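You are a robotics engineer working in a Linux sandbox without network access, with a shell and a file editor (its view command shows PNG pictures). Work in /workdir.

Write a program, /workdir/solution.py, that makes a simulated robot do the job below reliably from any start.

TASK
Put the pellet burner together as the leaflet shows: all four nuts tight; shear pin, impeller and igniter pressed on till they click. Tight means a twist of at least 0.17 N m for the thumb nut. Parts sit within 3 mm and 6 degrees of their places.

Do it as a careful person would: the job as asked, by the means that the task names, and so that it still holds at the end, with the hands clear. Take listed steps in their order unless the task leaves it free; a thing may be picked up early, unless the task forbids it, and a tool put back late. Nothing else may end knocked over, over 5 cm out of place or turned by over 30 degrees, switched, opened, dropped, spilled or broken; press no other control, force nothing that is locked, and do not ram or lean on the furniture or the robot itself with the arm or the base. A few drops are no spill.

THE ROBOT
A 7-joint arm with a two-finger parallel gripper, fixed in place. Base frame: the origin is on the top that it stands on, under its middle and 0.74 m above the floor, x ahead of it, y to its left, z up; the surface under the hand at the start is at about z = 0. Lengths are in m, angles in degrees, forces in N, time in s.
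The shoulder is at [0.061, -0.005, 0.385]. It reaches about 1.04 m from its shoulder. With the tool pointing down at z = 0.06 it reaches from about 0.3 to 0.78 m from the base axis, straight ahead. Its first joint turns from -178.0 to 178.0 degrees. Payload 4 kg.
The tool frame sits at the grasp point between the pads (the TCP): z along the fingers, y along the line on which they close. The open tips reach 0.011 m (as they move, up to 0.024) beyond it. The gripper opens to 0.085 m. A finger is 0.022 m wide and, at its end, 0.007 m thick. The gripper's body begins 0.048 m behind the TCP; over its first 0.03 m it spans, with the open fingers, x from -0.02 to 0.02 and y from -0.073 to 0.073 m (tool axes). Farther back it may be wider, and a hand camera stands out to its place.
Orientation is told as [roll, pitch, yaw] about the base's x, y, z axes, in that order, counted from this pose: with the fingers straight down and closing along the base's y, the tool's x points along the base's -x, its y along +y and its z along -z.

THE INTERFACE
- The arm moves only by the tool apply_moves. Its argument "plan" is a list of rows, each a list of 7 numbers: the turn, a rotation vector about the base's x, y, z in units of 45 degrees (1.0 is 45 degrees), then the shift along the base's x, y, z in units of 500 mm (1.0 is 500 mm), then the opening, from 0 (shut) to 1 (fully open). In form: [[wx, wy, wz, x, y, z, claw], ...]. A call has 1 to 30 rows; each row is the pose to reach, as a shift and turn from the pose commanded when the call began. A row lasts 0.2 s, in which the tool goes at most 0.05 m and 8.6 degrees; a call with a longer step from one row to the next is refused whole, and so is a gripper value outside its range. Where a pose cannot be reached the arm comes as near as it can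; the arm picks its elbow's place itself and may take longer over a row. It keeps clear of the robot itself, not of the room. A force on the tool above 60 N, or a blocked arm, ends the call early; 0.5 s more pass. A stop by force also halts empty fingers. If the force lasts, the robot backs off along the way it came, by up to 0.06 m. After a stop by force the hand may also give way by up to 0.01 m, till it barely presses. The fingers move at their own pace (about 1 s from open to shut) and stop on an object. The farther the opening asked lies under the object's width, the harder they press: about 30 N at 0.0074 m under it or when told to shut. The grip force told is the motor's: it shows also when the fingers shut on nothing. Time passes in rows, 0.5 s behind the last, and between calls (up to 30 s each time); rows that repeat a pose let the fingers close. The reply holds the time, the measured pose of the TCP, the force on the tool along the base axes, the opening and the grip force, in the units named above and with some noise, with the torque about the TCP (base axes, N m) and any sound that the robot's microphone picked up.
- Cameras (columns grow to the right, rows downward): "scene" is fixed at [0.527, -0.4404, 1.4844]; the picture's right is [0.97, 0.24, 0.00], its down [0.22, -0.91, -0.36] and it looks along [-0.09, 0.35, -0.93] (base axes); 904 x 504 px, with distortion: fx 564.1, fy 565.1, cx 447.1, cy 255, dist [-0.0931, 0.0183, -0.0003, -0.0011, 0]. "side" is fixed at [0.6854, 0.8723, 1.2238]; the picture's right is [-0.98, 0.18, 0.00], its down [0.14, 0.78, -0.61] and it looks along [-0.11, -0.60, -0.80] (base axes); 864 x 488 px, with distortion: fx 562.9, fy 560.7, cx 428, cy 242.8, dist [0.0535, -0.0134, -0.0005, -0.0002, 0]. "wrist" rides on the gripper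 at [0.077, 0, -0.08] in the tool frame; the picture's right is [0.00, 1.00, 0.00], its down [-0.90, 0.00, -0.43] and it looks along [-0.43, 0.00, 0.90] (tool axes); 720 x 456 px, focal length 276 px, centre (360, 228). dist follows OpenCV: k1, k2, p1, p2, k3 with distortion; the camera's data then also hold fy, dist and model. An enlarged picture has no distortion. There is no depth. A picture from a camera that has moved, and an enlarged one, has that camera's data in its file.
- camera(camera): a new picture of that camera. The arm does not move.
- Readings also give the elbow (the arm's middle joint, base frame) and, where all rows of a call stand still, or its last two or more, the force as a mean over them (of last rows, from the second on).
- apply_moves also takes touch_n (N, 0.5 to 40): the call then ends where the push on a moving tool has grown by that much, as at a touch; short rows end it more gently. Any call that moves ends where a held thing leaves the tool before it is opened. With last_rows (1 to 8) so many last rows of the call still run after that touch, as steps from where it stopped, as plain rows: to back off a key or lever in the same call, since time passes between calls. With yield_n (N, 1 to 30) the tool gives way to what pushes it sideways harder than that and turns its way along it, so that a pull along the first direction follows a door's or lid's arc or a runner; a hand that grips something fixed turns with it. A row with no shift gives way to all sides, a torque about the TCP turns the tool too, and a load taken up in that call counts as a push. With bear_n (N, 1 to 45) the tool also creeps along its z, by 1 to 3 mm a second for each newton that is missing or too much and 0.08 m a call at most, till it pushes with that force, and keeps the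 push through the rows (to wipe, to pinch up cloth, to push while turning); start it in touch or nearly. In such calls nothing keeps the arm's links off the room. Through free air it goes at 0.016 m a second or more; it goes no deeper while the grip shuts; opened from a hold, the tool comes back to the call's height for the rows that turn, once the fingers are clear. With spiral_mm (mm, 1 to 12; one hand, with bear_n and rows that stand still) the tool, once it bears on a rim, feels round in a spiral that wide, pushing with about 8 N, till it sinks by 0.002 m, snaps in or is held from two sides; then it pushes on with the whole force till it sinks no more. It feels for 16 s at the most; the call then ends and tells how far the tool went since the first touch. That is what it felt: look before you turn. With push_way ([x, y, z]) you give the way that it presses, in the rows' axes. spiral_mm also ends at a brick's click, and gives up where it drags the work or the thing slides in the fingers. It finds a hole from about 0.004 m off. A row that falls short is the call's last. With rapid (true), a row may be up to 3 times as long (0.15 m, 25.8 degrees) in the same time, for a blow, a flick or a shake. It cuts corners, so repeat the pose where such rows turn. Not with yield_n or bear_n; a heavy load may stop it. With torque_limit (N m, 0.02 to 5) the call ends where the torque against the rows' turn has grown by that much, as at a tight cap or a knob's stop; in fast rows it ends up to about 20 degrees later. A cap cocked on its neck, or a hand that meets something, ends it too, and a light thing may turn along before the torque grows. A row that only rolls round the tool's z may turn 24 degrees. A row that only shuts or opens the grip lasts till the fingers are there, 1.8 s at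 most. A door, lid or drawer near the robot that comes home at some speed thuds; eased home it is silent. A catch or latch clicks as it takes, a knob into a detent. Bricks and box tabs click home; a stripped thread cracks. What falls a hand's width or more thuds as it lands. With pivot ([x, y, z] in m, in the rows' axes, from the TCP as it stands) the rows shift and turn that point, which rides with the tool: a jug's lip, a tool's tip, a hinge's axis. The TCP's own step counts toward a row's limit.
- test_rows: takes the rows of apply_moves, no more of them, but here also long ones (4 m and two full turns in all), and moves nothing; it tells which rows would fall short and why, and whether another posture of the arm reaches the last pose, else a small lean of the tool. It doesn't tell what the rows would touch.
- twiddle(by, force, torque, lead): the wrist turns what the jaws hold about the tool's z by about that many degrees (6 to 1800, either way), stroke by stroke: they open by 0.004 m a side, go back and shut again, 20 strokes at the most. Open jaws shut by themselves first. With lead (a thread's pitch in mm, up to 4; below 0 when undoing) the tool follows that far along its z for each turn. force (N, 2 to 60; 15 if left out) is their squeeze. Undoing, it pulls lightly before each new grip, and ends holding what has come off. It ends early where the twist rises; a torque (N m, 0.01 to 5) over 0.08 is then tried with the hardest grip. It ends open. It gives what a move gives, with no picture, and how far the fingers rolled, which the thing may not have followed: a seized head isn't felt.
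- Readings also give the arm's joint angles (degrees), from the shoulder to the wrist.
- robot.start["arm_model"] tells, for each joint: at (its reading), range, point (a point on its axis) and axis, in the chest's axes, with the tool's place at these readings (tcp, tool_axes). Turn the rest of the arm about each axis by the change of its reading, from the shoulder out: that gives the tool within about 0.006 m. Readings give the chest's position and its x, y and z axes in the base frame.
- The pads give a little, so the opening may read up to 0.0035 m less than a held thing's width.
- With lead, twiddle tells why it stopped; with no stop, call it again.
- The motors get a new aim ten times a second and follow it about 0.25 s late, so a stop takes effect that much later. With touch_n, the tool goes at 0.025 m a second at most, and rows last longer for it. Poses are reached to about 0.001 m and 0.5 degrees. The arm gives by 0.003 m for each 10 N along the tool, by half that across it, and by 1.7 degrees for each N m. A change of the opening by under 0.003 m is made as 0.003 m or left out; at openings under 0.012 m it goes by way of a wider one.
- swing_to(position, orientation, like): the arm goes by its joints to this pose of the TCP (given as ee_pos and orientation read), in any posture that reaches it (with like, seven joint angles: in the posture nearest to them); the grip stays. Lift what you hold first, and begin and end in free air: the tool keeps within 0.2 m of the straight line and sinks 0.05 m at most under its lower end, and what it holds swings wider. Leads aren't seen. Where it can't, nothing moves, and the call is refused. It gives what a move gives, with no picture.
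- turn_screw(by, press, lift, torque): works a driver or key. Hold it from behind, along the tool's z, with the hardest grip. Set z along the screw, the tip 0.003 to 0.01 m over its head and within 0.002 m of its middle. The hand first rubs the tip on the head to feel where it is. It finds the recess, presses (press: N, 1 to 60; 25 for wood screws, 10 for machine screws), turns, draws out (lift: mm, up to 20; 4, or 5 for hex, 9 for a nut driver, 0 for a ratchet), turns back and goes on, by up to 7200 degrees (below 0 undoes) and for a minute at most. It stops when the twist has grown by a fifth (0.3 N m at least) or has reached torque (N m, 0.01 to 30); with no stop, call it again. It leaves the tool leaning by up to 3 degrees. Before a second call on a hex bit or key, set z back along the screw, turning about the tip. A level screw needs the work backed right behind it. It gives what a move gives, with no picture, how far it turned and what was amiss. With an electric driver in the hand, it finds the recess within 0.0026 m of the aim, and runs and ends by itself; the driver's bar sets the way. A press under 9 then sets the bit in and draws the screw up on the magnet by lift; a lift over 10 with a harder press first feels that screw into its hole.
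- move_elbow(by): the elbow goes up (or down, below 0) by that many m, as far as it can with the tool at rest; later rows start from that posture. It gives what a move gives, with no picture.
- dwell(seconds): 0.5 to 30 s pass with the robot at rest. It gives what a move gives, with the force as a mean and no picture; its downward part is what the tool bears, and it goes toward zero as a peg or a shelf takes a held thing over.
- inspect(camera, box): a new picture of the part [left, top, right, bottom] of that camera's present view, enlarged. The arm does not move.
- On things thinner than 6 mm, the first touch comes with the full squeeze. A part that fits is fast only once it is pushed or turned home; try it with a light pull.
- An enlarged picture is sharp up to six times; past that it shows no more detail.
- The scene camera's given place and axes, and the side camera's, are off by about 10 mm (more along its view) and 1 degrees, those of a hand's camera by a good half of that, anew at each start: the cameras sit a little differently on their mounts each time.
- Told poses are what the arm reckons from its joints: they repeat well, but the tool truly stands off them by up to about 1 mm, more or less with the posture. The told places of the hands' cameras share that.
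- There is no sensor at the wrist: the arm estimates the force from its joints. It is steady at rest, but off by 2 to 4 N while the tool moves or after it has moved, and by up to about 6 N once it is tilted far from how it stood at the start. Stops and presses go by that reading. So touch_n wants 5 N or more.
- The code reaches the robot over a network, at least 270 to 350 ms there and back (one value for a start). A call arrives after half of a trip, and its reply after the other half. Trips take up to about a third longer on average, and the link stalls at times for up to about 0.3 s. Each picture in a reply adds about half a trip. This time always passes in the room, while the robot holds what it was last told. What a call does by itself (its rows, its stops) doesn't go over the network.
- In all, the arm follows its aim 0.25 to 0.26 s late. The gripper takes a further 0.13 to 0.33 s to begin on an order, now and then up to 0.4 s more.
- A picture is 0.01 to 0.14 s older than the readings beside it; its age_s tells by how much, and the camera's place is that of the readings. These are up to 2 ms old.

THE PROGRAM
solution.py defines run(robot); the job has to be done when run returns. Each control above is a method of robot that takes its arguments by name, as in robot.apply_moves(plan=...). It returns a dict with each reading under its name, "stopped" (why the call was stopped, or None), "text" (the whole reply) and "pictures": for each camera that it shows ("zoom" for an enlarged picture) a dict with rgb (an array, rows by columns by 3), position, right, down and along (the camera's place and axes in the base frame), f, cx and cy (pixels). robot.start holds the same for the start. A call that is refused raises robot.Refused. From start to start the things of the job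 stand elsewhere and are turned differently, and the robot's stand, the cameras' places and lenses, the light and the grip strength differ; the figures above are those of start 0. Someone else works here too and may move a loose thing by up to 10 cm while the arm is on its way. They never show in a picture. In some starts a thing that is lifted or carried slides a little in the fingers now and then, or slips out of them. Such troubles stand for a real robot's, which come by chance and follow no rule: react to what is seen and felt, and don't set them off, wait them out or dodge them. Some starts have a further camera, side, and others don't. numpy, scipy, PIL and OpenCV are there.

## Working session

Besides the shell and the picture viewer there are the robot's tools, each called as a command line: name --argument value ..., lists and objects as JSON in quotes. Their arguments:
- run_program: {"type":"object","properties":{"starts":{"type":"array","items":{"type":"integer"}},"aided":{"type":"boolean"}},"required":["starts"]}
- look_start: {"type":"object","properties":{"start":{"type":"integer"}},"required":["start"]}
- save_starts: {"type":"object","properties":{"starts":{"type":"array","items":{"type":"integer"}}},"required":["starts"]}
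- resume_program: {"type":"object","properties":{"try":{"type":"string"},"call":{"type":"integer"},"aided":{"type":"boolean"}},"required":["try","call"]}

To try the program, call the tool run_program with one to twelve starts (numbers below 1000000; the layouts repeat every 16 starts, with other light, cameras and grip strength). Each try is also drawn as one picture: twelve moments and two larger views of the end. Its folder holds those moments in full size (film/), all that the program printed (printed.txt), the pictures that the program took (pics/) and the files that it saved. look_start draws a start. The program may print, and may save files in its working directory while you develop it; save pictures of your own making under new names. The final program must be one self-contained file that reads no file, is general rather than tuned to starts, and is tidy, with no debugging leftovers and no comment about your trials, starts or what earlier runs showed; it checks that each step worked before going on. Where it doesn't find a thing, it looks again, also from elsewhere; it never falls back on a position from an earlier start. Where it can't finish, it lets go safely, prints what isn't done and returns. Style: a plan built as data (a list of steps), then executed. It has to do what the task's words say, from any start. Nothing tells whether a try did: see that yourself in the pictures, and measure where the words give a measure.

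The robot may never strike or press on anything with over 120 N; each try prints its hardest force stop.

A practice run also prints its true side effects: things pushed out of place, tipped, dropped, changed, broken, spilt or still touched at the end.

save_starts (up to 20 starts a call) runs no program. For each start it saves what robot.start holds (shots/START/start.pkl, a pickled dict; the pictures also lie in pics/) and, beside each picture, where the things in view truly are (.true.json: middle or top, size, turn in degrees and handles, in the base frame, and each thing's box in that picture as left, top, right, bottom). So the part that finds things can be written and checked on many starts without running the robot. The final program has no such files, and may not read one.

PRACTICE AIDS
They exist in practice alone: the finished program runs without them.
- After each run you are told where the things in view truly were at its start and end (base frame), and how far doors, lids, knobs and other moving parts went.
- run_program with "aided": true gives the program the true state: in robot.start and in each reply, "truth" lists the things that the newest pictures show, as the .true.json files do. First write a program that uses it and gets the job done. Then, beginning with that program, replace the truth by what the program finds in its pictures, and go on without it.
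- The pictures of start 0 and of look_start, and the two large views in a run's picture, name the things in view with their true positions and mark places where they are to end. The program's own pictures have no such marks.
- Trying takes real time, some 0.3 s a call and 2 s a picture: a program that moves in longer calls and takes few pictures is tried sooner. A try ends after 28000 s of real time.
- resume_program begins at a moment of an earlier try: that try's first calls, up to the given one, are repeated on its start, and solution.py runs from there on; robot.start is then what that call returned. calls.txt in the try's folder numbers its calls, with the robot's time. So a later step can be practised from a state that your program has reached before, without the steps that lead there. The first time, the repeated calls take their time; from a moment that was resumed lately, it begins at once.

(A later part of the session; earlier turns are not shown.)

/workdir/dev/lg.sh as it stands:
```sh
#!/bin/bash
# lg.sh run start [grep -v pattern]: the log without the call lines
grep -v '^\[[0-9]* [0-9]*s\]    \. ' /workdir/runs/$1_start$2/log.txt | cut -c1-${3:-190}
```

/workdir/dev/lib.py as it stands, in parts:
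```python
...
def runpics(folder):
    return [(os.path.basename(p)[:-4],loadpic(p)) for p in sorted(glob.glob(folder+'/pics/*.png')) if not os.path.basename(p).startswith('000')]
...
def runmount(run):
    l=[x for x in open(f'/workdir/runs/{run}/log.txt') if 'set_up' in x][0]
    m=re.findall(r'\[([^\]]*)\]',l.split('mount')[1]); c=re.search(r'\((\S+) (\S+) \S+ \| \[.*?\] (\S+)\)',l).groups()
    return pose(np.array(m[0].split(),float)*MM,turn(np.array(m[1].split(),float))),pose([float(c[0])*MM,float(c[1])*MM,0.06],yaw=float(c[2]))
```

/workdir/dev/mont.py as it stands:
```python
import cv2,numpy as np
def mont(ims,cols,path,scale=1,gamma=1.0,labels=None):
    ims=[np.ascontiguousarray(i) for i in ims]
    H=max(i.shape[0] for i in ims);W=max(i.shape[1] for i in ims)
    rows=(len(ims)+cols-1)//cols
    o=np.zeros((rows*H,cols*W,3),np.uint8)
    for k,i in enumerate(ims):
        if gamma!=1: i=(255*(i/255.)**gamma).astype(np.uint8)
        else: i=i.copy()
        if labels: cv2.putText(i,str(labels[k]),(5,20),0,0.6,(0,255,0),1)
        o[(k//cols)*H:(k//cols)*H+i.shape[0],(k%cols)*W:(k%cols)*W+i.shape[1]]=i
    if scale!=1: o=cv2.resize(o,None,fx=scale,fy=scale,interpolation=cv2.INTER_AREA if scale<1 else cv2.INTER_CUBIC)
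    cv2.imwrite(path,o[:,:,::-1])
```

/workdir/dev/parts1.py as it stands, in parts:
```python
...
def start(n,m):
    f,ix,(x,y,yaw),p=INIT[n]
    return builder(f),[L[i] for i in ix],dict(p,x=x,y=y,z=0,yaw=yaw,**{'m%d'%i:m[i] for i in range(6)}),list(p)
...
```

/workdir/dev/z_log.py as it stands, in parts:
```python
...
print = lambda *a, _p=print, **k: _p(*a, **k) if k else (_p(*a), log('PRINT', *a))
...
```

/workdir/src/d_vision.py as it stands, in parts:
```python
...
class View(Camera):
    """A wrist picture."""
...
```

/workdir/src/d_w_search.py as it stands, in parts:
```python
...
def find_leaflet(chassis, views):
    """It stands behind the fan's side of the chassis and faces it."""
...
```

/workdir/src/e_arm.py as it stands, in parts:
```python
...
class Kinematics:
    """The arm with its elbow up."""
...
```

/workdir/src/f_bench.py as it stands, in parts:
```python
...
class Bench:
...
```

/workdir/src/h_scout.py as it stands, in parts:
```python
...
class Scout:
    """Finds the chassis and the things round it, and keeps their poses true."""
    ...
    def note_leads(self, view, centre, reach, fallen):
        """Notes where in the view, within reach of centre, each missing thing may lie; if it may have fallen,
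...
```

run_program --starts '[0,1,2,4,6,8]' --aided true

```text
start 0: the program ran to its end; ended at 374 s after 207 calls; force stops 7, the hardest at 66 N; side effects: wb impeller is still touched; picture: runs/012_start0/film.png
truly, at the start (base frame, m): fire pot middle [0.319, -0.224, 0.03], turned 66.0 degrees; flame spreader middle [-0.031, -0.194, 0.023], turned 45.0 degrees; combustion fan middle [0.441, 0.285, 0.013], turned -157.0 degrees; fan guard middle [0.61, 0.409, 0.004], turned -59.0 degrees; auger motor middle [0.64, 0.185, 0.037], turned -135.0 degrees; nylon bearing middle [0.752, -0.002, 0.014], turned -143.0 degrees; auger middle [0.547, -0.092, 0.02], turned 50.0 degrees; auger cover middle [0.868, 0.065, 0.024], turned 116.0 degrees; pellet funnel middle [0.236, 0.013, 0.023], turned -77.0 degrees; thumb nut middle [0.336, -0.418, 0.012], turned -100.0 degrees; thumb nut middle [0.277, -0.334, 0.012], turned -35.0 degrees; thumb nut middle [0.249, -0.075, 0.012], turned 116.0 degrees; thumb nut middle [0.205, -0.429, 0.012], turned -177.0 degrees; igniter rod middle [0.183, -0.236, 0.046], turned -116.0 degrees; cooling impeller middle [0.736, 0.24, 0.011], turned 152.0 degrees; shear pin middle [0.165, -0.272, 0.054], turned -116.0 degrees
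truly, at the end (base frame, m): fire pot middle [0.345, -0.051, 0.045], turned 45.0 degrees; flame spreader middle [-0.031, -0.194, 0.023], turned 45.0 degrees; combustion fan middle [0.441, 0.285, 0.013], turned -157.0 degrees; fan guard middle [0.61, 0.409, 0.004], turned -59.0 degrees; auger motor middle [0.415, 0.4, 0.037], turned -106.0 degrees; nylon bearing middle [0.47, 0.074, 0.074], turned -135.0 degrees; auger middle [0.438, 0.04, 0.078], turned -134.0 degrees; auger cover middle [0.868, 0.065, 0.024], turned 116.0 degrees; pellet funnel middle [0.236, 0.013, 0.023], turned -77.0 degrees; thumb nut middle [0.336, -0.418, 0.012], turned -100.0 degrees; thumb nut middle [0.277, -0.334, 0.012], turned -35.0 degrees; thumb nut middle [0.249, -0.075, 0.012], turned 116.0 degrees; thumb nut middle [0.205, -0.429, 0.012], turned -177.0 degrees; igniter rod middle [0.183, -0.236, 0.046], turned -116.0 degrees; cooling impeller middle [0.425, 0.415, 0.073], turned 173.0 degrees; shear pin middle [0.165, -0.272, 0.054], turned -116.0 degrees
impeller: the impeller does not click
impeller: a move was stopped: stopped in row 1: the force on the tool passed its limit at 60 N (the readings are from after the stop); the commanded pose is now the measured one
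impeller: the impeller does not click
impeller: a move was stopped: stopped in row 1: the force on the tool passed its limit at 66 N (the readings are from after the stop); the commanded pose is now the measured one
impeller: a move was stopped: stopped in row 1: the force on the tool passed its limit at 61 N (the readings are from after the stop); the commanded pose is now the measured one
impeller: a move was stopped: stopped in row 1: the force on the tool passed its limit at 62 N (the readings are from after the stop); the commanded pose is now the measured one
impeller: a move was stopped: stopped in row 1: the force on the tool passed its limit at 61 N (the readings are from after the stop); the commanded pose is now the measured one
impeller: a move was stopped: stopped in row 1: the force on the tool passed its limit at 60 N (the readings are from after the stop); the commanded pose is now the measured one
Stopped, as the impeller could not be fitted. Not fitted: impeller, pin, cover, igniter, spreader, funnel.

start 1: the program ran to its end; ended at 329 s after 182 calls; force stops 7, the hardest at 75 N; side effects: wb impeller is still touched; picture: runs/012_start1/film.png
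truly, at the start (base frame, m): fire pot middle [0.036, -0.246, 0.03], turned 167.0 degrees; flame spreader middle [0.334, -0.316, 0.023], turned -80.0 degrees; combustion fan middle [0.318, 0.178, 0.013], turned 154.0 degrees; fan guard middle [0.199, 0.242, 0.004], turned -38.0 degrees; auger motor middle [0.286, 0.384, 0.037], turned -172.0 degrees; nylon bearing middle [0.418, 0.265, 0.014], turned 170.0 degrees; auger middle [0.457, -0.184, 0.019], turned -68.0 degrees; auger cover middle [0.504, 0.235, 0.024], turned 89.0 degrees; pellet funnel middle [0.472, -0.331, 0.023], turned 145.0 degrees; thumb nut middle [0.148, -0.398, 0.012], turned -54.0 degrees; thumb nut middle [0.212, -0.468, 0.012], turned 137.0 degrees; thumb nut middle [0.257, -0.626, 0.012], turned -51.0 degrees; thumb nut middle [0.345, -0.613, 0.012], turned 51.0 degrees; igniter rod middle [0.385, -0.414, 0.046], turned -57.0 degrees; cooling impeller middle [0.34, 0.282, 0.011], turned -151.0 degrees; shear pin middle [0.407, -0.447, 0.054], turned -57.0 degrees
truly, at the end (base frame, m): fire pot middle [0.28, -0.193, 0.045], turned 90.0 degrees; flame spreader middle [0.334, -0.316, 0.023], turned -80.0 degrees; combustion fan middle [0.318, 0.178, 0.013], turned 154.0 degrees; fan guard middle [0.199, 0.242, 0.004], turned -38.0 degrees; auger motor middle [0.285, 0.416, 0.037], turned -61.0 degrees; nylon bearing middle [0.281, -0.016, 0.074], turned 90.0 degrees; auger middle [0.282, -0.056, 0.078], turned -89.0 degrees; auger cover middle [0.504, 0.235, 0.024], turned 89.0 degrees; pellet funnel middle [0.472, -0.331, 0.023], turned 145.0 degrees; thumb nut middle [0.148, -0.398, 0.012], turned -54.0 degrees; thumb nut middle [0.212, -0.468, 0.012], turned 137.0 degrees; thumb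 nut middle [0.257, -0.626, 0.012], turned -51.0 degrees; thumb nut middle [0.345, -0.613, 0.012], turned 51.0 degrees; igniter rod middle [0.385, -0.414, 0.046], turned -57.0 degrees; cooling impeller middle [0.282, 0.434, 0.073], turned -152.0 degrees; shear pin middle [0.407, -0.447, 0.054], turned -57.0 degrees
impeller: the impeller does not click
impeller: a move was stopped: stopped in row 1: the force on the tool passed its limit at 69 N (the readings are from after the stop); the commanded pose is now the measured one
impeller: a move was stopped: stopped in row 1: the force on the tool passed its limit at 69 N (the readings are from after the stop); the commanded pose is now the measured one
impeller: a move was stopped: stopped in row 1: the force on the tool passed its limit at 75 N (the readings are from after the stop); the commanded pose is now the measured one
impeller: a move was stopped: stopped in row 1: the force on the tool passed its limit at 72 N (the readings are from after the stop); the commanded pose is now the measured one
impeller: a move was stopped: stopped in row 1: the force on the tool passed its limit at 68 N (the readings are from after the stop); the commanded pose is now the measured one
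impeller: a move was stopped: stopped in row 1: the force on the tool passed its limit at 67 N (the readings are from after the stop); the commanded pose is now the measured one
impeller: a move was stopped: stopped in row 1: the force on the tool passed its limit at 68 N (the readings are from after the stop); the commanded pose is now the measured one
Stopped, as the impeller could not be fitted. Not fitted: impeller, pin, cover, igniter, spreader, funnel.

start 2: the program ran to its end; ended at 510 s after 258 calls; force stops 7, the hardest at 67 N; side effects: wb impeller is still touched; picture: runs/012_start2/film.png
truly, at the start (base frame, m): fire pot middle [0.329, -0.349, 0.03], turned 47.0 degrees; flame spreader middle [0.678, -0.314, 0.023], turned 11.0 degrees; combustion fan middle [0.143, 0.265, 0.013], turned -143.0 degrees; fan guard middle [-0.003, 0.3, 0.004], turned 54.0 degrees; auger motor middle [0.355, 0.45, 0.037], turned 173.0 degrees; nylon bearing middle [0.037, 0.235, 0.014], turned -168.0 degrees; auger middle [0.481, 0.125, 0.019], turned 132.0 degrees; auger cover middle [0.107, 0.365, 0.024], turned 57.0 degrees; pellet funnel middle [0.639, -0.08, 0.023], turned 108.0 degrees; thumb nut middle [0.512, -0.14, 0.012], turned 72.0 degrees; thumb nut middle [0.473, -0.417, 0.012], turned -150.0 degrees; thumb nut middle [0.573, -0.118, 0.012], turned 142.0 degrees; thumb nut middle [0.782, -0.127, 0.012], turned 8.0 degrees; igniter rod middle [0.474, -0.263, 0.046], turned -53.0 degrees; cooling impeller middle [0.313, 0.273, 0.011], turned -39.0 degrees; shear pin middle [0.499, -0.295, 0.054], turned -53.0 degrees
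truly, at the end (base frame, m): fire pot middle [0.405, -0.079, 0.045], turned 135.0 degrees; flame spreader middle [0.678, -0.314, 0.023], turned 11.0 degrees; combustion fan middle [0.143, 0.265, 0.013], turned -143.0 degrees; fan guard middle [-0.003, 0.3, 0.004], turned 54.0 degrees; auger motor middle [0.314, 0.43, 0.038], turned -38.0 degrees; nylon bearing middle [0.281, 0.045, 0.074], turned 135.0 degrees; auger middle [0.323, 0.057, 0.083], turned -91.0 degrees; auger cover middle [0.107, 0.365, 0.024], turned 57.0 degrees; pellet funnel middle [0.639, -0.08, 0.023], turned 108.0 degrees; thumb nut middle [0.512, -0.14, 0.012], turned 72.0 degrees; thumb nut middle [0.473, -0.417, 0.012], turned -150.0 degrees; thumb nut middle [0.573, -0.118, 0.012], turned 142.0 degrees; thumb nut middle [0.782, -0.127, 0.012], turned 8.0 degrees; igniter rod middle [0.474, -0.263, 0.046], turned -53.0 degrees; cooling impeller middle [0.304, 0.446, 0.074], turned -61.0 degrees; shear pin middle [0.499, -0.295, 0.054], turned -53.0 degrees
motor: a move was stopped: stopped in row 6: the held thing left the tool; the commanded pose is now the measured one
impeller: the impeller does not click
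impeller: the impeller does not go in
impeller: a move was stopped: stopped in row 1: the force on the tool passed its limit at 67 N (the readings are from after the stop); the commanded pose is now the measured one
impeller: a move was stopped: stopped in row 1: the force on the tool passed its limit at 64 N (the readings are from after the stop); the commanded pose is now the measured one
impeller: a move was stopped: stopped in row 1: the force on the tool passed its limit at 65 N (the readings are from after the stop); the commanded pose is now the measured one
impeller: a move was stopped: stopped in row 1: the force on the tool passed its limit at 62 N (the readings are from after the stop); the commanded pose is now the measured one
impeller: a move was stopped: stopped in row 1: the force on the tool passed its limit at 62 N (the readings are from after the stop); the commanded pose is now the measured one
impeller: a move was stopped: stopped in row 1: the force on the tool passed its limit at 64 N (the readings are from after the stop); the commanded pose is now the measured one
Stopped, as the impeller could not be fitted. Not fitted: impeller, pin, cover, igniter, spreader, funnel.

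start 4: the program ran to its end; ended at 395 s after 209 calls; force stops 7, the hardest at 70 N; side effects: wb impeller is still touched; picture: runs/012_start4/film.png
truly, at the start (base frame, m): fire pot middle [0.31, -0.346, 0.03], turned -82.0 degrees; flame spreader middle [0.571, -0.466, 0.023], turned 171.0 degrees; combustion fan middle [0.146, 0.15, 0.013], turned -71.0 degrees; fan guard middle [0.171, 0.269, 0.004], turned -64.0 degrees; auger motor middle [0.496, 0.287, 0.037], turned -87.0 degrees; nylon bearing middle [0.449, 0.206, 0.014], turned -51.0 degrees; auger middle [0.434, 0.037, 0.013], turned 80.0 degrees; auger cover middle [0.34, 0.395, 0.024], turned 160.0 degrees; pellet funnel middle [0.568, -0.351, 0.023], turned 170.0 degrees; thumb nut middle [0.215, -0.466, 0.012], turned 108.0 degrees; thumb nut middle [0.41, -0.191, 0.012], turned -17.0 degrees; thumb nut middle [0.103, -0.152, 0.012], turned 93.0 degrees; thumb nut middle [0.169, -0.402, 0.012], turned 153.0 degrees; igniter rod middle [0.302, -0.448, 0.046], turned -107.0 degrees; cooling impeller middle [0.281, 0.172, 0.011], turned -136.0 degrees; shear pin middle [0.291, -0.487, 0.054], turned -107.0 degrees
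truly, at the end (base frame, m): fire pot middle [0.281, -0.192, 0.045], turned -90.0 degrees; flame spreader middle [0.571, -0.466, 0.023], turned 171.0 degrees; combustion fan middle [0.146, 0.15, 0.013], turned -71.0 degrees; fan guard middle [0.171, 0.269, 0.004], turned -64.0 degrees; auger motor middle [0.168, 0.418, 0.037], turned -30.0 degrees; nylon bearing middle [0.28, -0.016, 0.074], turned -90.0 degrees; auger middle [0.284, -0.055, 0.089], turned -96.0 degrees; auger cover middle [0.34, 0.395, 0.024], turned 160.0 degrees; pellet funnel middle [0.568, -0.351, 0.023], turned 170.0 degrees; thumb nut middle [0.215, -0.466, 0.012], turned 108.0 degrees; thumb nut middle [0.41, -0.191, 0.012], turned -17.0 degrees; thumb nut middle [0.103, -0.152, 0.012], turned 93.0 degrees; thumb nut middle [0.169, -0.402, 0.012], turned 153.0 degrees; igniter rod middle [0.302, -0.448, 0.046], turned -107.0 degrees; cooling impeller middle [0.157, 0.432, 0.073], turned -88.0 degrees; shear pin middle [0.291, -0.487, 0.054], turned -107.0 degrees
auger: the auger cannot be fitted as it is held
auger: the auger cannot be fitted as it is held
impeller: the impeller does not click
impeller: a move was stopped: stopped in row 1: the force on the tool passed its limit at 68 N (the readings are from after the stop); the commanded pose is now the measured one
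impeller: a move was stopped: stopped in row 1: the force on the tool passed its limit at 69 N (the readings are from after the stop); the commanded pose is now the measured one
impeller: a move was stopped: stopped in row 1: the force on the tool passed its limit at 69 N (the readings are from after the stop); the commanded pose is now the measured one
impeller: a move was stopped: stopped in row 1: the force on the tool passed its limit at 70 N (the readings are from after the stop); the commanded pose is now the measured one
impeller: a move was stopped: stopped in row 1: the force on the tool passed its limit at 69 N (the readings are from after the stop); the commanded pose is now the measured one
impeller: a move was stopped: stopped in row 1: the force on the tool passed its limit at 69 N (the readings are from after the stop); the commanded pose is now the measured one
impeller: a move was stopped: stopped in row 1: the force on the tool passed its limit at 70 N (the readings are from after the stop); the commanded pose is now the measured one
Stopped, as the impeller could not be fitted. Not fitted: impeller, pin, cover, igniter, spreader, funnel.

start 6: the program ran to its end; ended at 905 s after 460 calls; force stops 3, the hardest at 60 N; side effects: wb impeller is still touched; picture: runs/012_start6/film.png
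truly, at the start (base frame, m): fire pot middle [0.552, 0.023, 0.03], turned -43.0 degrees; flame spreader middle [0.322, -0.208, 0.023], turned 81.0 degrees; combustion fan middle [0.153, 0.538, 0.013], turned -69.0 degrees; fan guard middle [0.381, 0.809, 0.004], turned -114.0 degrees; auger motor middle [0.332, 0.607, 0.037], turned -107.0 degrees; nylon bearing middle [0.464, 0.555, 0.014], turned -52.0 degrees; auger middle [0.449, 0.394, 0.02], turned -93.0 degrees; auger cover middle [0.562, 0.688, 0.024], turned -59.0 degrees; pellet funnel middle [0.392, -0.001, 0.023], turned 16.0 degrees; thumb nut middle [0.131, 0.381, 0.012], turned -164.0 degrees; thumb nut middle [0.463, 0.139, 0.012], turned -140.0 degrees; thumb nut middle [0.203, 0.086, 0.012], turned 93.0 degrees; thumb nut middle [0.292, -0.083, 0.012], turned -106.0 degrees; igniter rod middle [0.288, 0.058, 0.046], turned -84.0 degrees; cooling impeller middle [0.104, 0.651, 0.011], turned -80.0 degrees; shear pin middle [0.293, 0.018, 0.054], turned -84.0 degrees
truly, at the end (base frame, m): fire pot middle [0.28, 0.208, 0.045], turned 90.0 degrees; flame spreader middle [0.322, -0.208, 0.023], turned 81.0 degrees; combustion fan middle [0.153, 0.538, 0.013], turned -69.0 degrees; fan guard middle [0.381, 0.809, 0.004], turned -114.0 degrees; auger motor middle [0.281, 0.446, 0.116], turned -84.0 degrees; nylon bearing middle [0.28, 0.385, 0.074], turned -91.0 degrees; auger middle [0.281, 0.353, 0.081], turned -88.0 degrees; auger cover middle [0.562, 0.688, 0.024], turned -59.0 degrees; pellet funnel middle [0.392, -0.001, 0.023], turned 16.0 degrees; thumb nut middle [0.131, 0.381, 0.012], turned -164.0 degrees; thumb nut middle [0.463, 0.139, 0.012], turned -140.0 degrees; thumb nut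 middle [0.203, 0.086, 0.012], turned 93.0 degrees; thumb nut middle [0.292, -0.083, 0.012], turned -106.0 degrees; igniter rod middle [0.288, 0.058, 0.046], turned -84.0 degrees; cooling impeller middle [0.287, 0.464, 0.152], turned -99.0 degrees; shear pin middle [0.293, 0.018, 0.054], turned -84.0 degrees
impeller: the impeller does not click
impeller: the impeller does not go in
impeller: a move was stopped: stopped in row 3: the force on the tool passed its limit at 60 N (the readings are from after the stop); the commanded pose is now the measured one
impeller: the impeller does not go in
impeller: the impeller does not go in
impeller: the impeller does not go in
impeller: a move was stopped: stopped in row 3: the force on the tool passed its limit at 60 N (the readings are from after the stop); the commanded pose is now the measured one
impeller: the impeller does not go in
Stopped, as the impeller could not be fitted. Not fitted: impeller, pin, cover, igniter, spreader, funnel.

start 8: the program did not end by itself; ended at 74 s after 45 calls; force stops 0; side effects: none; picture: runs/012_start8/film.png
truly, at the start (base frame, m): fire pot middle [0.342, -0.534, 0.03], turned -170.0 degrees; flame spreader middle [0.21, -0.623, 0.023], turned 116.0 degrees; combustion fan middle [0.168, 0.153, 0.013], turned -63.0 degrees; fan guard middle [0.371, 0.344, 0.004], turned -105.0 degrees; auger motor middle [0.282, 0.135, 0.037], turned -103.0 degrees; auger middle [0.362, -0.055, 0.014], turned 88.0 degrees; auger cover middle [0.433, 0.195, 0.024], turned 35.0 degrees; pellet funnel middle [0.373, -0.285, 0.023], turned -177.0 degrees; thumb nut middle [0.034, -0.415, 0.012], turned 26.0 degrees; thumb nut middle [0.041, -0.253, 0.012], turned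 -151.0 degrees; thumb nut middle [0.427, -0.433, 0.012], turned 148.0 degrees; thumb nut middle [0.069, -0.641, 0.012], turned 71.0 degrees; igniter rod middle [0.16, -0.469, 0.046], turned -87.0 degrees; cooling impeller middle [0.19, 0.29, 0.011], turned 104.0 degrees; shear pin middle [0.162, -0.509, 0.054], turned -87.0 degrees; pin stand middle [0.161, -0.489, 0.028], turned -87.0 degrees
truly, at the end (base frame, m): fire pot middle [0.342, -0.534, 0.03], turned -170.0 degrees; flame spreader middle [0.21, -0.623, 0.023], turned 116.0 degrees; combustion fan middle [0.168, 0.153, 0.013], turned -63.0 degrees; fan guard middle [0.371, 0.344, 0.004], turned -105.0 degrees; auger motor middle [0.282, 0.135, 0.037], turned -103.0 degrees; nylon bearing middle [0.001, 0.278, 0.014], turned -146.0 degrees; auger middle [0.362, -0.055, 0.014], turned 88.0 degrees; auger cover middle [0.433, 0.195, 0.024], turned 35.0 degrees; pellet funnel middle [0.373, -0.285, 0.023], turned -177.0 degrees; thumb nut middle [0.034, -0.415, 0.012], turned 26.0 degrees; thumb nut middle [0.041, -0.253, 0.012], turned -151.0 degrees; thumb nut middle [0.427, -0.433, 0.012], turned 148.0 degrees; thumb nut middle [0.069, -0.641, 0.012], turned 71.0 degrees; igniter rod middle [0.16, -0.469, 0.046], turned -87.0 degrees; cooling impeller middle [0.19, 0.29, 0.011], turned 104.0 degrees; shear pin middle [0.162, -0.509, 0.054], turned -87.0 degrees
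```

```bash
cd /workdir; awk '/== impeller/{p=1} p' runs/012_start0/log.txt | sed -n '12,30p' | cut -c1-330; tail -5 runs/012_start8/log.txt | cut -c1-200; cat runs/012_start8/printed.txt | tail -8;  grep -l -i -E "click|sound|heard" runs/012_*/log.txt; grep -h -i -E "sound|heard|thud" runs/01[12]_*/log.txt | cut -c1-300 | head
```

```text
[147 280s] gauge d[-0.05 -0.19  0.4 ] r[0.34 0.19 0.21] m [0.82 0.61] vs-truth [ 0.03 -0.35 -0.36] yaw 0 tilt 0 
[148 282s]    . apply_moves 3  p [733.9 239.8 201. ] F [ 0. -1. -0.] w 15.7 g 30 q [20 64  1 36 -1 75  3]  
[149 286s]    . swing_to   p [529.4 125.7 200.8] F [3. 0. 4.] w 15.7 g 30 q [ 16  34   1 101  -1  40   1]  
[150 288s]    . apply_moves 1 {'touch_n': 9.0} p [529.2 126.6 177.3] F [-1.  0.  3.] w 15.7 g 30 q [ 16  37   1 102   0  36   1]  
[151 288s] gauge d[-0.12 -0.01  0.2 ] r[-0.   -0.05  0.02] m [0.79 0.61] vs-truth [ 0.13  0.33 -0.21] yaw 0 tilt 0 
[152 288s] sight_seat d[-0.21 -0.97 -0.9 ] r[ 0.    0.   -0.06] m [0.83 0.27] 
[153 290s]    . apply_moves 1  p [529.1 125.3 171.6] F [-2. -0.  2.] w 15.7 g 30 q [ 16  37   1 102   0  35   1]  
[154 292s]    . apply_moves 6 {'touch_n': 6.0} p [529.4 125.6 159.4] F [-1. -0.  3.] w 15.7 g 30 q [ 16  39   1 103   0  34   1] STOP stopped in row 6: touch
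[154 292s] lower to -2.5 () -> 1.8 off [0.27 0.17] 
[155 294s]    . apply_moves 7 {'touch_n': 14} p [529.5 125.7 159.4] F [-1. -1.  3.] w 15.7 g 30 q [ 16  39   1 103   0  34   1] STOP stopped in row 7: touch
[155 294s] lower to -7.8999999999999995 (14, 0.0015) -> 1.8 off [0.37 0.27] 
[156 297s]    . apply_moves 9 {'touch_n': 24} p [528.8 125.4 158.2] F [-3. -2.  4.] w 15.7 g 30 q [ 16  39   1 103   0  34   1] STOP heard: snap | stopped in row 9: touch
[156 297s] lower to -11.399999999999999 (24, 0.0015) -> 0.6 off [-0.45 -0.07] 
[157 300s]    . apply_moves 11 {'touch_n': 34} p [529.4 125.7 158.1] F [-11.  -4.  32.] w 15.7 g 30 q [ 16  39   1 103   0  33   1]  
[157 300s] lower to -14.899999999999999 (34, 0.0015) -> 0.5 off [0.39 0.3 ] 
[157 300s] PRINT impeller: the impeller does not click
[158 301s]    . apply_moves 1  p [528.8 125.6 183.3] F [ 2. -1. -5.] w 15.7 g 30 q [ 16  36   1 102   0  37   1]  
[159 303s]    . swing_to   p [421.3 408.9 200.4] F [-0.  0. -4.] w 15.7 g 30 q [48 40  0 88  0 46  2]  
[160 305s]    . apply_moves 3  p [421.  408.5  98.5] F [ 1. -0.  3.] w 15.7 g 30 q [48 50  0 91  1 33  1]  
[33 64s]    . swing_to   p [329.3 322.6 479.4] F [-0. -0. -0.] w 85.3 g 0 q [48  7 -2 86  0 77  0]  
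[34 65s]    . apply_moves 1  p [330.6 321.6 480.2] F [-1.  0.  0.] w 85.3 g 0 q [48  7 -2 86  0 77  0]  
[39 65s] REFUSED swing_to it found no way there; nothing moved
[40 70s]    . apply_moves 5  p [132.6 413.3 480.1] F [0. 1. 0.] w 85.3 g 0 q [ 65   8 -18  86   3  77  -3]  
[41 71s]    . apply_moves 1  p [132.7 413.3 480.1] F [1. 0. 0.] w 85.3 g 0 q [ 65   8 -18  86   3  77  -3]  
runs/012_start0/log.txt
runs/012_start1/log.txt
runs/012_start2/log.txt
runs/012_start4/log.txt
runs/012_start6/log.txt
[156 297s]    . apply_moves 9 {'touch_n': 24} p [528.8 125.4 158.2] F [-3. -2.  4.] w 15.7 g 30 q [ 16  39   1 103   0  34   1] STOP heard: snap | stopped in row 9: touch
[171 310s]    . apply_moves 9 {'touch_n': 24} p [287.9  65.9 158.1] F [-2. -1. -0.] w 15.8 g 42 q [ 16  23   0 142   2  17   2] STOP heard: snap | stopped in row 7: touch
[122 238s]    . apply_moves 6  p [365.3 447.4 318.2] F [-2. -0.  1.] w 33.2 g 1 q [66 31 -4 87 31 60 87] STOP heard: thud | stopped in row 6: the held thing left the tool; the commanded pose is now the measured one
[194 375s]    . apply_moves 7 {'touch_n': 14} p [228.9 108.2 160.1] F [-1.  1. -2.] w 15.6 g 33 q [ 33  23   0 143   2  22   0] STOP heard: snap | stopped in row 5: touch
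[198 375s]    . apply_moves 9 {'touch_n': 24} p [285.9  65.2 159.3] F [-1.  1.  0.] w 15.6 g 25 q [ 18  27   1 133   2  32   2] STOP heard: snap | stopped in row 8: touch
[173 312s]    . apply_moves 9 {'touch_n': 24} p [285.1 464.7 156.3] F [-0. -1.  1.] w 15.6 g 36 q [64 44 -1 90  1 46 -5] STOP heard: snap | stopped in row 9: touch
```

```bash
cd /workdir; tail -3 runs/012_start8/calls.txt; ls -la runs/012_start8/ runs/012_start8/pics | tail -14 | cut -c20-; cat runs/012_start8/printed.txt | head; for k in 1 2 4 6; do echo "--- $k"; dev/lg.sh 012 $k 170 | awk '/== auger/{p=1} /== impeller/{p=0} p' | grep -v sight_seat| head -24; done
```

```text
42 72.0 s inspect
43 72.7 s inspect
44 73.3 s inspect
agent    199 Jan  1  1970 045_zoom.json
agent 364369 Jan  1  1970 045_zoom.png
agent    201 Jan  1  1970 047_zoom.json
agent 395320 Jan  1  1970 047_zoom.png
agent    199 Jan  1  1970 048_zoom.json
agent 454355 Jan  1  1970 048_zoom.png
agent    202 Jan  1  1970 052_zoom.json
agent 362531 Jan  1  1970 052_zoom.png
agent    200 Jan  1  1970 054_zoom.json
agent 366278 Jan  1  1970 054_zoom.png
agent    200 Jan  1  1970 055_zoom.json
agent 384799 Jan  1  1970 055_zoom.png
agent    198 Jan  1  1970 056_zoom.json
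agent 398886 Jan  1  1970 056_zoom.png
--- 1
[126 238s] choose == auger hold (94.3 5.4 30.5 | [-3.4 -9.4] -69.7) w 26 cost 1.4 open 40 
[132 250s] refit auger 1.35 (429.2 -107.9 25.2 | [-0.   3.6] -68.4) d[ 0.75 -0.15  4.4 ] r[ 2.19  0.45 -0.43] vs-truth [2.16 0.6  1.07] yaw -0 tilt 4 
[137 258s] gauge d[2.44 1.46 0.47] r[0.11 0.19 2.05] m [0.72 0.81] vs-truth [2.4  0.78 1.01] yaw -0 tilt 4 
[142 267s] gauge d[-0.01  0.07 -0.04] r[ 0.06 -0.13  0.04] m [0.65 0.81] vs-truth [2.25 0.2  1.  ] yaw 0 tilt 1 
[145 272s] lower to -2.5 () -> 1.5 off [-0.37 -0.38] 
[148 274s] sits auger True 1.38 (-102.1 -17.2 18.7 | [-0.2  0. ] 0.1) d[-0.16 -0.13  0.84] r[0.08 0.14 0.12] vs-truth [2.38 0.71 0.85] yaw 0 tilt 0 
--- 2
[153 301s] choose == auger hold (94.3 5.4 30.5 | [-3.4 -9.4] -69.7) w 26 cost 1.2 open 40 cpu 2
[159 315s] refit auger 1.43 (534.9 63.0 18.5 | [12.4 -0.9] 132.2) d[ 0.34 -0.27 -0.2 ] r[ 1.05 -0.67  0.06] vs-truth [-0.73 -1.75  0.79] yaw 0 tilt 15 
[164 323s] gauge d[ 2.99  1.37 -0.15] r[ 0.18 -0.16  2.14] m [0.64 0.79] vs-truth [-0.19 -1.57  0.51] yaw 0 tilt 15 
[169 339s] gauge d[ 0.18  0.09 -0.08] r[-0.48  1.34  0.03] m [0.6  0.79] vs-truth [-1.57 -0.54  0.79] yaw 0 tilt 3 
[172 344s] lower to 4 () -> 4.6 off [-0.54  0.41] 
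[175 346s] sits auger True 1.28 (-102.5 -16.6 18.8 | [-0.4 -0. ] 0.6) d[0.34 0.4  0.8 ] r[-0.28  0.33  0.44] vs-truth [-1.64 -1.05  1.02] yaw -1 tilt 0 
--- 4
[118 221s] choose == auger hold (95.0 0.0 31.0 | [0. 0.] 110.0) w 26 cost 1.0 open 40 cpu 9
[124 238s] refit auger 1.35 (418.9 -43.4 14.3 | [15.  0.] 80.4) d[-1.26  1.98 -1.6 ] r[ 3.19 14.62 -0.26] vs-truth [-1.5  -0.16  1.27] yaw 0 tilt 15 
[129 246s] gauge d[-3.69 -1.56  2.06] r[ 0.67 -0.05  2.09] m [0.68 0.77] vs-truth [-1.19 -0.79  1.55] yaw 0 tilt 15 
[129 246s] PRINT auger: the auger cannot be fitted as it is held
[132 253s] REFUSED swing_to it found no way there; nothing moved
[136 262s] lower to -4 () -> 1.5 off [ 0.76 -0.76] 
[139 265s] refit auger 1.50 (25.5 330.2 13.9 | [-15.5  -0.1] 60.2) d[-3.14  1.9  -1.48] r[ -7.36 -13.32  -0.03] vs-truth [ 0.02 -0.13  1.05] yaw 0 tilt 15 
[139 265s] lay_aside  
[139 265s] choose == auger hold (96.3 -10.6 29.1 | [ -7.  -18.7] 111.2) w 26 cost 1.2 open 40 cpu 2
[142 271s] refit auger 1.46 (25.4 329.7 13.7 | [-20.5  -0.3] 60.1) d[-0.12 -0.53 -0.15] r[-2.31 -4.43 -0.07] vs-truth [-0.05 -0.69  1.18] yaw 0 tilt 15 
[147 279s] gauge d[-2.54 -1.55  0.24] r[ 1.7  -5.29  1.73] m [0.73 0.75] vs-truth [-0.84 -0.49  0.76] yaw 0 tilt 15 
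[147 279s] PRINT auger: the auger cannot be fitted as it is held
[152 294s] lower to -4 () -> 1.3 off [ 0.23 -0.23] 
[155 297s] refit auger 1.56 (141.2 362.2 14.4 | [15.6 -0. ] 150.0) d[ 1.87  3.55 -0.85] r[-13.61   7.96  -0.08] vs-truth [-0.27 -0.08  1.41] yaw 0 tilt 15 
[155 297s] lay_aside  
[155 297s] choose == auger hold (94.3 5.4 30.5 | [3.4 9.4] 110.3) w 26 cost 1.2 open 40 
[158 302s] refit auger 1.57 (141.5 362.1 14.6 | [14.9  0.1] 150.1) d[ 0.29 -0.13  0.2 ] r[ 0.53 -0.49  0.07] vs-truth [-0.03 -0.3   1.39] yaw 0 tilt 15 
[163 310s] gauge d[-3.66 -1.73  0.9 ] r[ 0.34 -0.03  2.31] m [0.75 0.76] vs-truth [-0.88 -1.23  1.3 ] yaw -0 tilt 15 
[169 326s] gauge d[-0.07 -0.06  0.13] r[ 0.1  -0.07  0.02] m [0.68 0.76] vs-truth [-0.72  0.08  0.99] yaw 0 tilt 0 
[175 334s] lower to 4 () -> 4.1 off [0.59 0.23] 
[178 337s] sits auger True 1.43 (-102.7 -17.9 19.0 | [0.1 0. ] 0.4) d[0.06 0.29 0.77] r[ 0.07 -0.09  0.61] vs-truth [-1.14  0.06  1.13] yaw 0 tilt 0 
--- 6
[127 234s] choose == auger hold (95.0 0.0 31.0 | [0. 0.] -70.0) w 26 cost 1.0 open 40 cpu 7
[133 251s] refit auger 1.39 (452.2 475.5 21.2 | [-0.7  0. ] -93.0) d[0.14 1.65 3.23] r[0.21 0.85 0.09] vs-truth [-1.16  0.26  1.18] yaw -0 tilt 0 
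[138 258s] gauge d[4.57 1.49 0.65] r[-1.17  3.82  2.7 ] m [0.72 0.78] vs-truth [-1.78 -0.07  1.06] yaw 0 tilt 1 
[143 266s] gauge d[ 0.04 -0.01 -0.05] r[ 0.16 -0.24  0.03] m [0.7  0.78] vs-truth [-0.92 -0.2   0.84] yaw 0 tilt 2 
[146 268s] gauge d[-0.03 -0.    0.02] r[-0.   -0.11 -0.03] m [0.69 0.78] vs-truth [-1.61  0.46  0.87] yaw 0 tilt 2 
[149 273s] lower to -2.5 () -> 1.1 off [0.43 0.6 ] 
[152 276s] sits auger True 1.40 (-103.6 -17.3 18.8 | [0.9 0. ] 0.2) d[-0.03  0.71  0.73] r[-0.09 -0.98 -0.12] vs-truth [-1.08  0.47  1.3 ] yaw 0 tilt 0 
```

```bash
cd /workdir/dev; ./lg.sh 012 2 170 | awk '/== motor/{p=1} /== auger/{p=0} p' | head -20; grep -E '^\[(11[7-9]|12[0-2]) ' ../runs/012_start2/log.txt | grep '  \. ' | cut -c1-130; cat > /tmp/t.py <<'E'
import sys; sys.path.insert(0,'/workdir/dev')
from lib import *
import resource
run='012_start8'; mount,ch=runmount(run)
P=[p for n,p in runpics('/workdir/runs/'+run) if 'zoom' in n]; print(len(P))
views=[View({**P[k],'rgb':np.vstack([np.hstack([P[k]['rgb'],P[k+1]['rgb']]),np.hstack([P[k+2]['rgb'],P[k+3]['rgb']])])},mount,0.085) for k in range(0,len(P)-3,4)]
st=pickle.load(open('/workdir/shots/8/start.pkl','rb'))
class H: pass
h=H(); h.kinematics=Kinematics(st); s=Scout(h); s.bench=Bench(h.kinematics,ch)
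t=time.time(); s.bench.leaflet=find_leaflet(ch,views); print(time.time()-t)
for v in views:
    s.note_leads(v,v.eye,0.55,False); print(time.time()-t,len(s.leads),resource.getrusage(0).ru_maxrss/1e3)
print([(l.kind.name,round(l.score,2)) for l in sorted(s.leads,key=lambda l:-l.score)][:10])
E
python /tmp/t.py
```

```text
[110 216s] choose == motor hold (6.5 -0.0 42.9 | [  0. -25.] 180.0) w 49 cost 2.1 open 63 
[116 226s] refit motor 0.93 (371.1 445.9 0.2 | [0.2 0.4] 172.9) d[0.24 0.1  0.24] r[-0.13 -0.9  -0.21] vs-truth [-1.21 -1.86  0.11] yaw -0 tilt 0 
[121 234s] gauge d[-0.39 -0.18  0.61] r[ 0.25  0.52 -0.38] m [0.6  0.96] vs-truth [-0.08 -1.45  0.01] yaw 0 tilt 0 
[122 238s] PRINT motor: a move was stopped: stopped in row 6: the held thing left the tool; the commanded pose is now the measured one
[129 246s] refit impeller 0.90 (311.9 271.0 1.2 | [ 0.1 -0.1] 20.8) d[-0.22  0.32  0.07] r[ 0.14  0.26 -0.26] vs-truth [-1.14 -2.    0.81] yaw -0 tilt 0 
[129 246s] look_round [354.93 448.08 312.27] cpu 10
[129 246s] choose == motor hold (6.5 -0.0 42.9 | [  0. -25.] 180.0) w 49 cost 2.1 open 63 
[133 266s] refit motor 0.92 (376.4 465.2 0.1 | [0.1 0.6] 177.7) d[-0.71  0.45 -0.1 ] r[ 0.13 -0.19 -0.58] vs-truth [-1.12 -2.   -0.05] yaw -0 tilt 0 
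[138 274s] gauge d[-0.67 -0.09  0.32] r[ 0.07  1.11 -0.24] m [0.6  0.96] vs-truth [ 0.12 -1.53  0.06] yaw -0 tilt 0 
[144 290s] gauge d[ 0.07  0.21 -0.11] r[-0.26  0.22  0.16] m [0.6  0.96] vs-truth [-0.72 -0.86  0.4 ] yaw -0 tilt 0 
[145 290s] sight_seat d[ 0.77 -0.46  0.03] r[0.   0.   0.05] m [0.93 0.09] 
[150 298s] lower to -2.5 () -> 0.3 off [ 0.56 -0.01] 
[153 301s] sits motor True 0.92 (-145.8 -17.1 -0.0 | [ 0.  -0.2] -0.1) d[0.11 0.42 0.13] r[-0.09 -0.11 -0.14] vs-truth [-0.89 -1.07  0.49] yaw -0 tilt 0 
[117 228s]    . apply_moves 1  p [341.9 451.1  91.7] F [-2. -1.  2.] w 63.2 g 0 q [75 52  4 98 42 33 64]  
[118 231s]    . apply_moves 11 {'touch_n': 6.0} p [365.  447.7  42.9] F [-2.  1.  2.] w 63.2 g 0 q [74 58  8 96 44 27 63]  
[119 233s]    . apply_moves 1  p [364.7 447.4  43.3] F [-2.  0.  3.] w 50.0 g 33 q [74 58  8 96 44 27 63]  mean force: [-2.28, 0.7
[120 234s]    . apply_moves 2  p [365.5 446.6  92.9] F [-1.  1. -3.] w 50.0 g 32 q [72 52  5 97 42 32 67]  
[122 238s]    . apply_moves 6  p [365.3 447.4 318.2] F [-2. -0.  1.] w 33.2 g 1 q [66 31 -4 87 31 60 87] STOP heard: thud | stoppe
20
1.2795801162719727
4.719812631607056 27 600.96
10.389468908309937 53 653.388
15.309589147567749 88 694.476
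20.96473479270935 116 776.524
25.419005393981934 151 848.332
[('rest', np.float64(1.36)), ('fan', np.float64(1.22)), ('fan', np.float64(1.22)), ('auger', np.float64(1.19)), ('fan', np.float64(1.17)), ('fan', np.float64(1.16)), ('guard', np.float64(1.13)), ('guard', np.float64(1.12)), ('nut', np.float64(1.1)), ('spreader', np.float64(1.09))]
```

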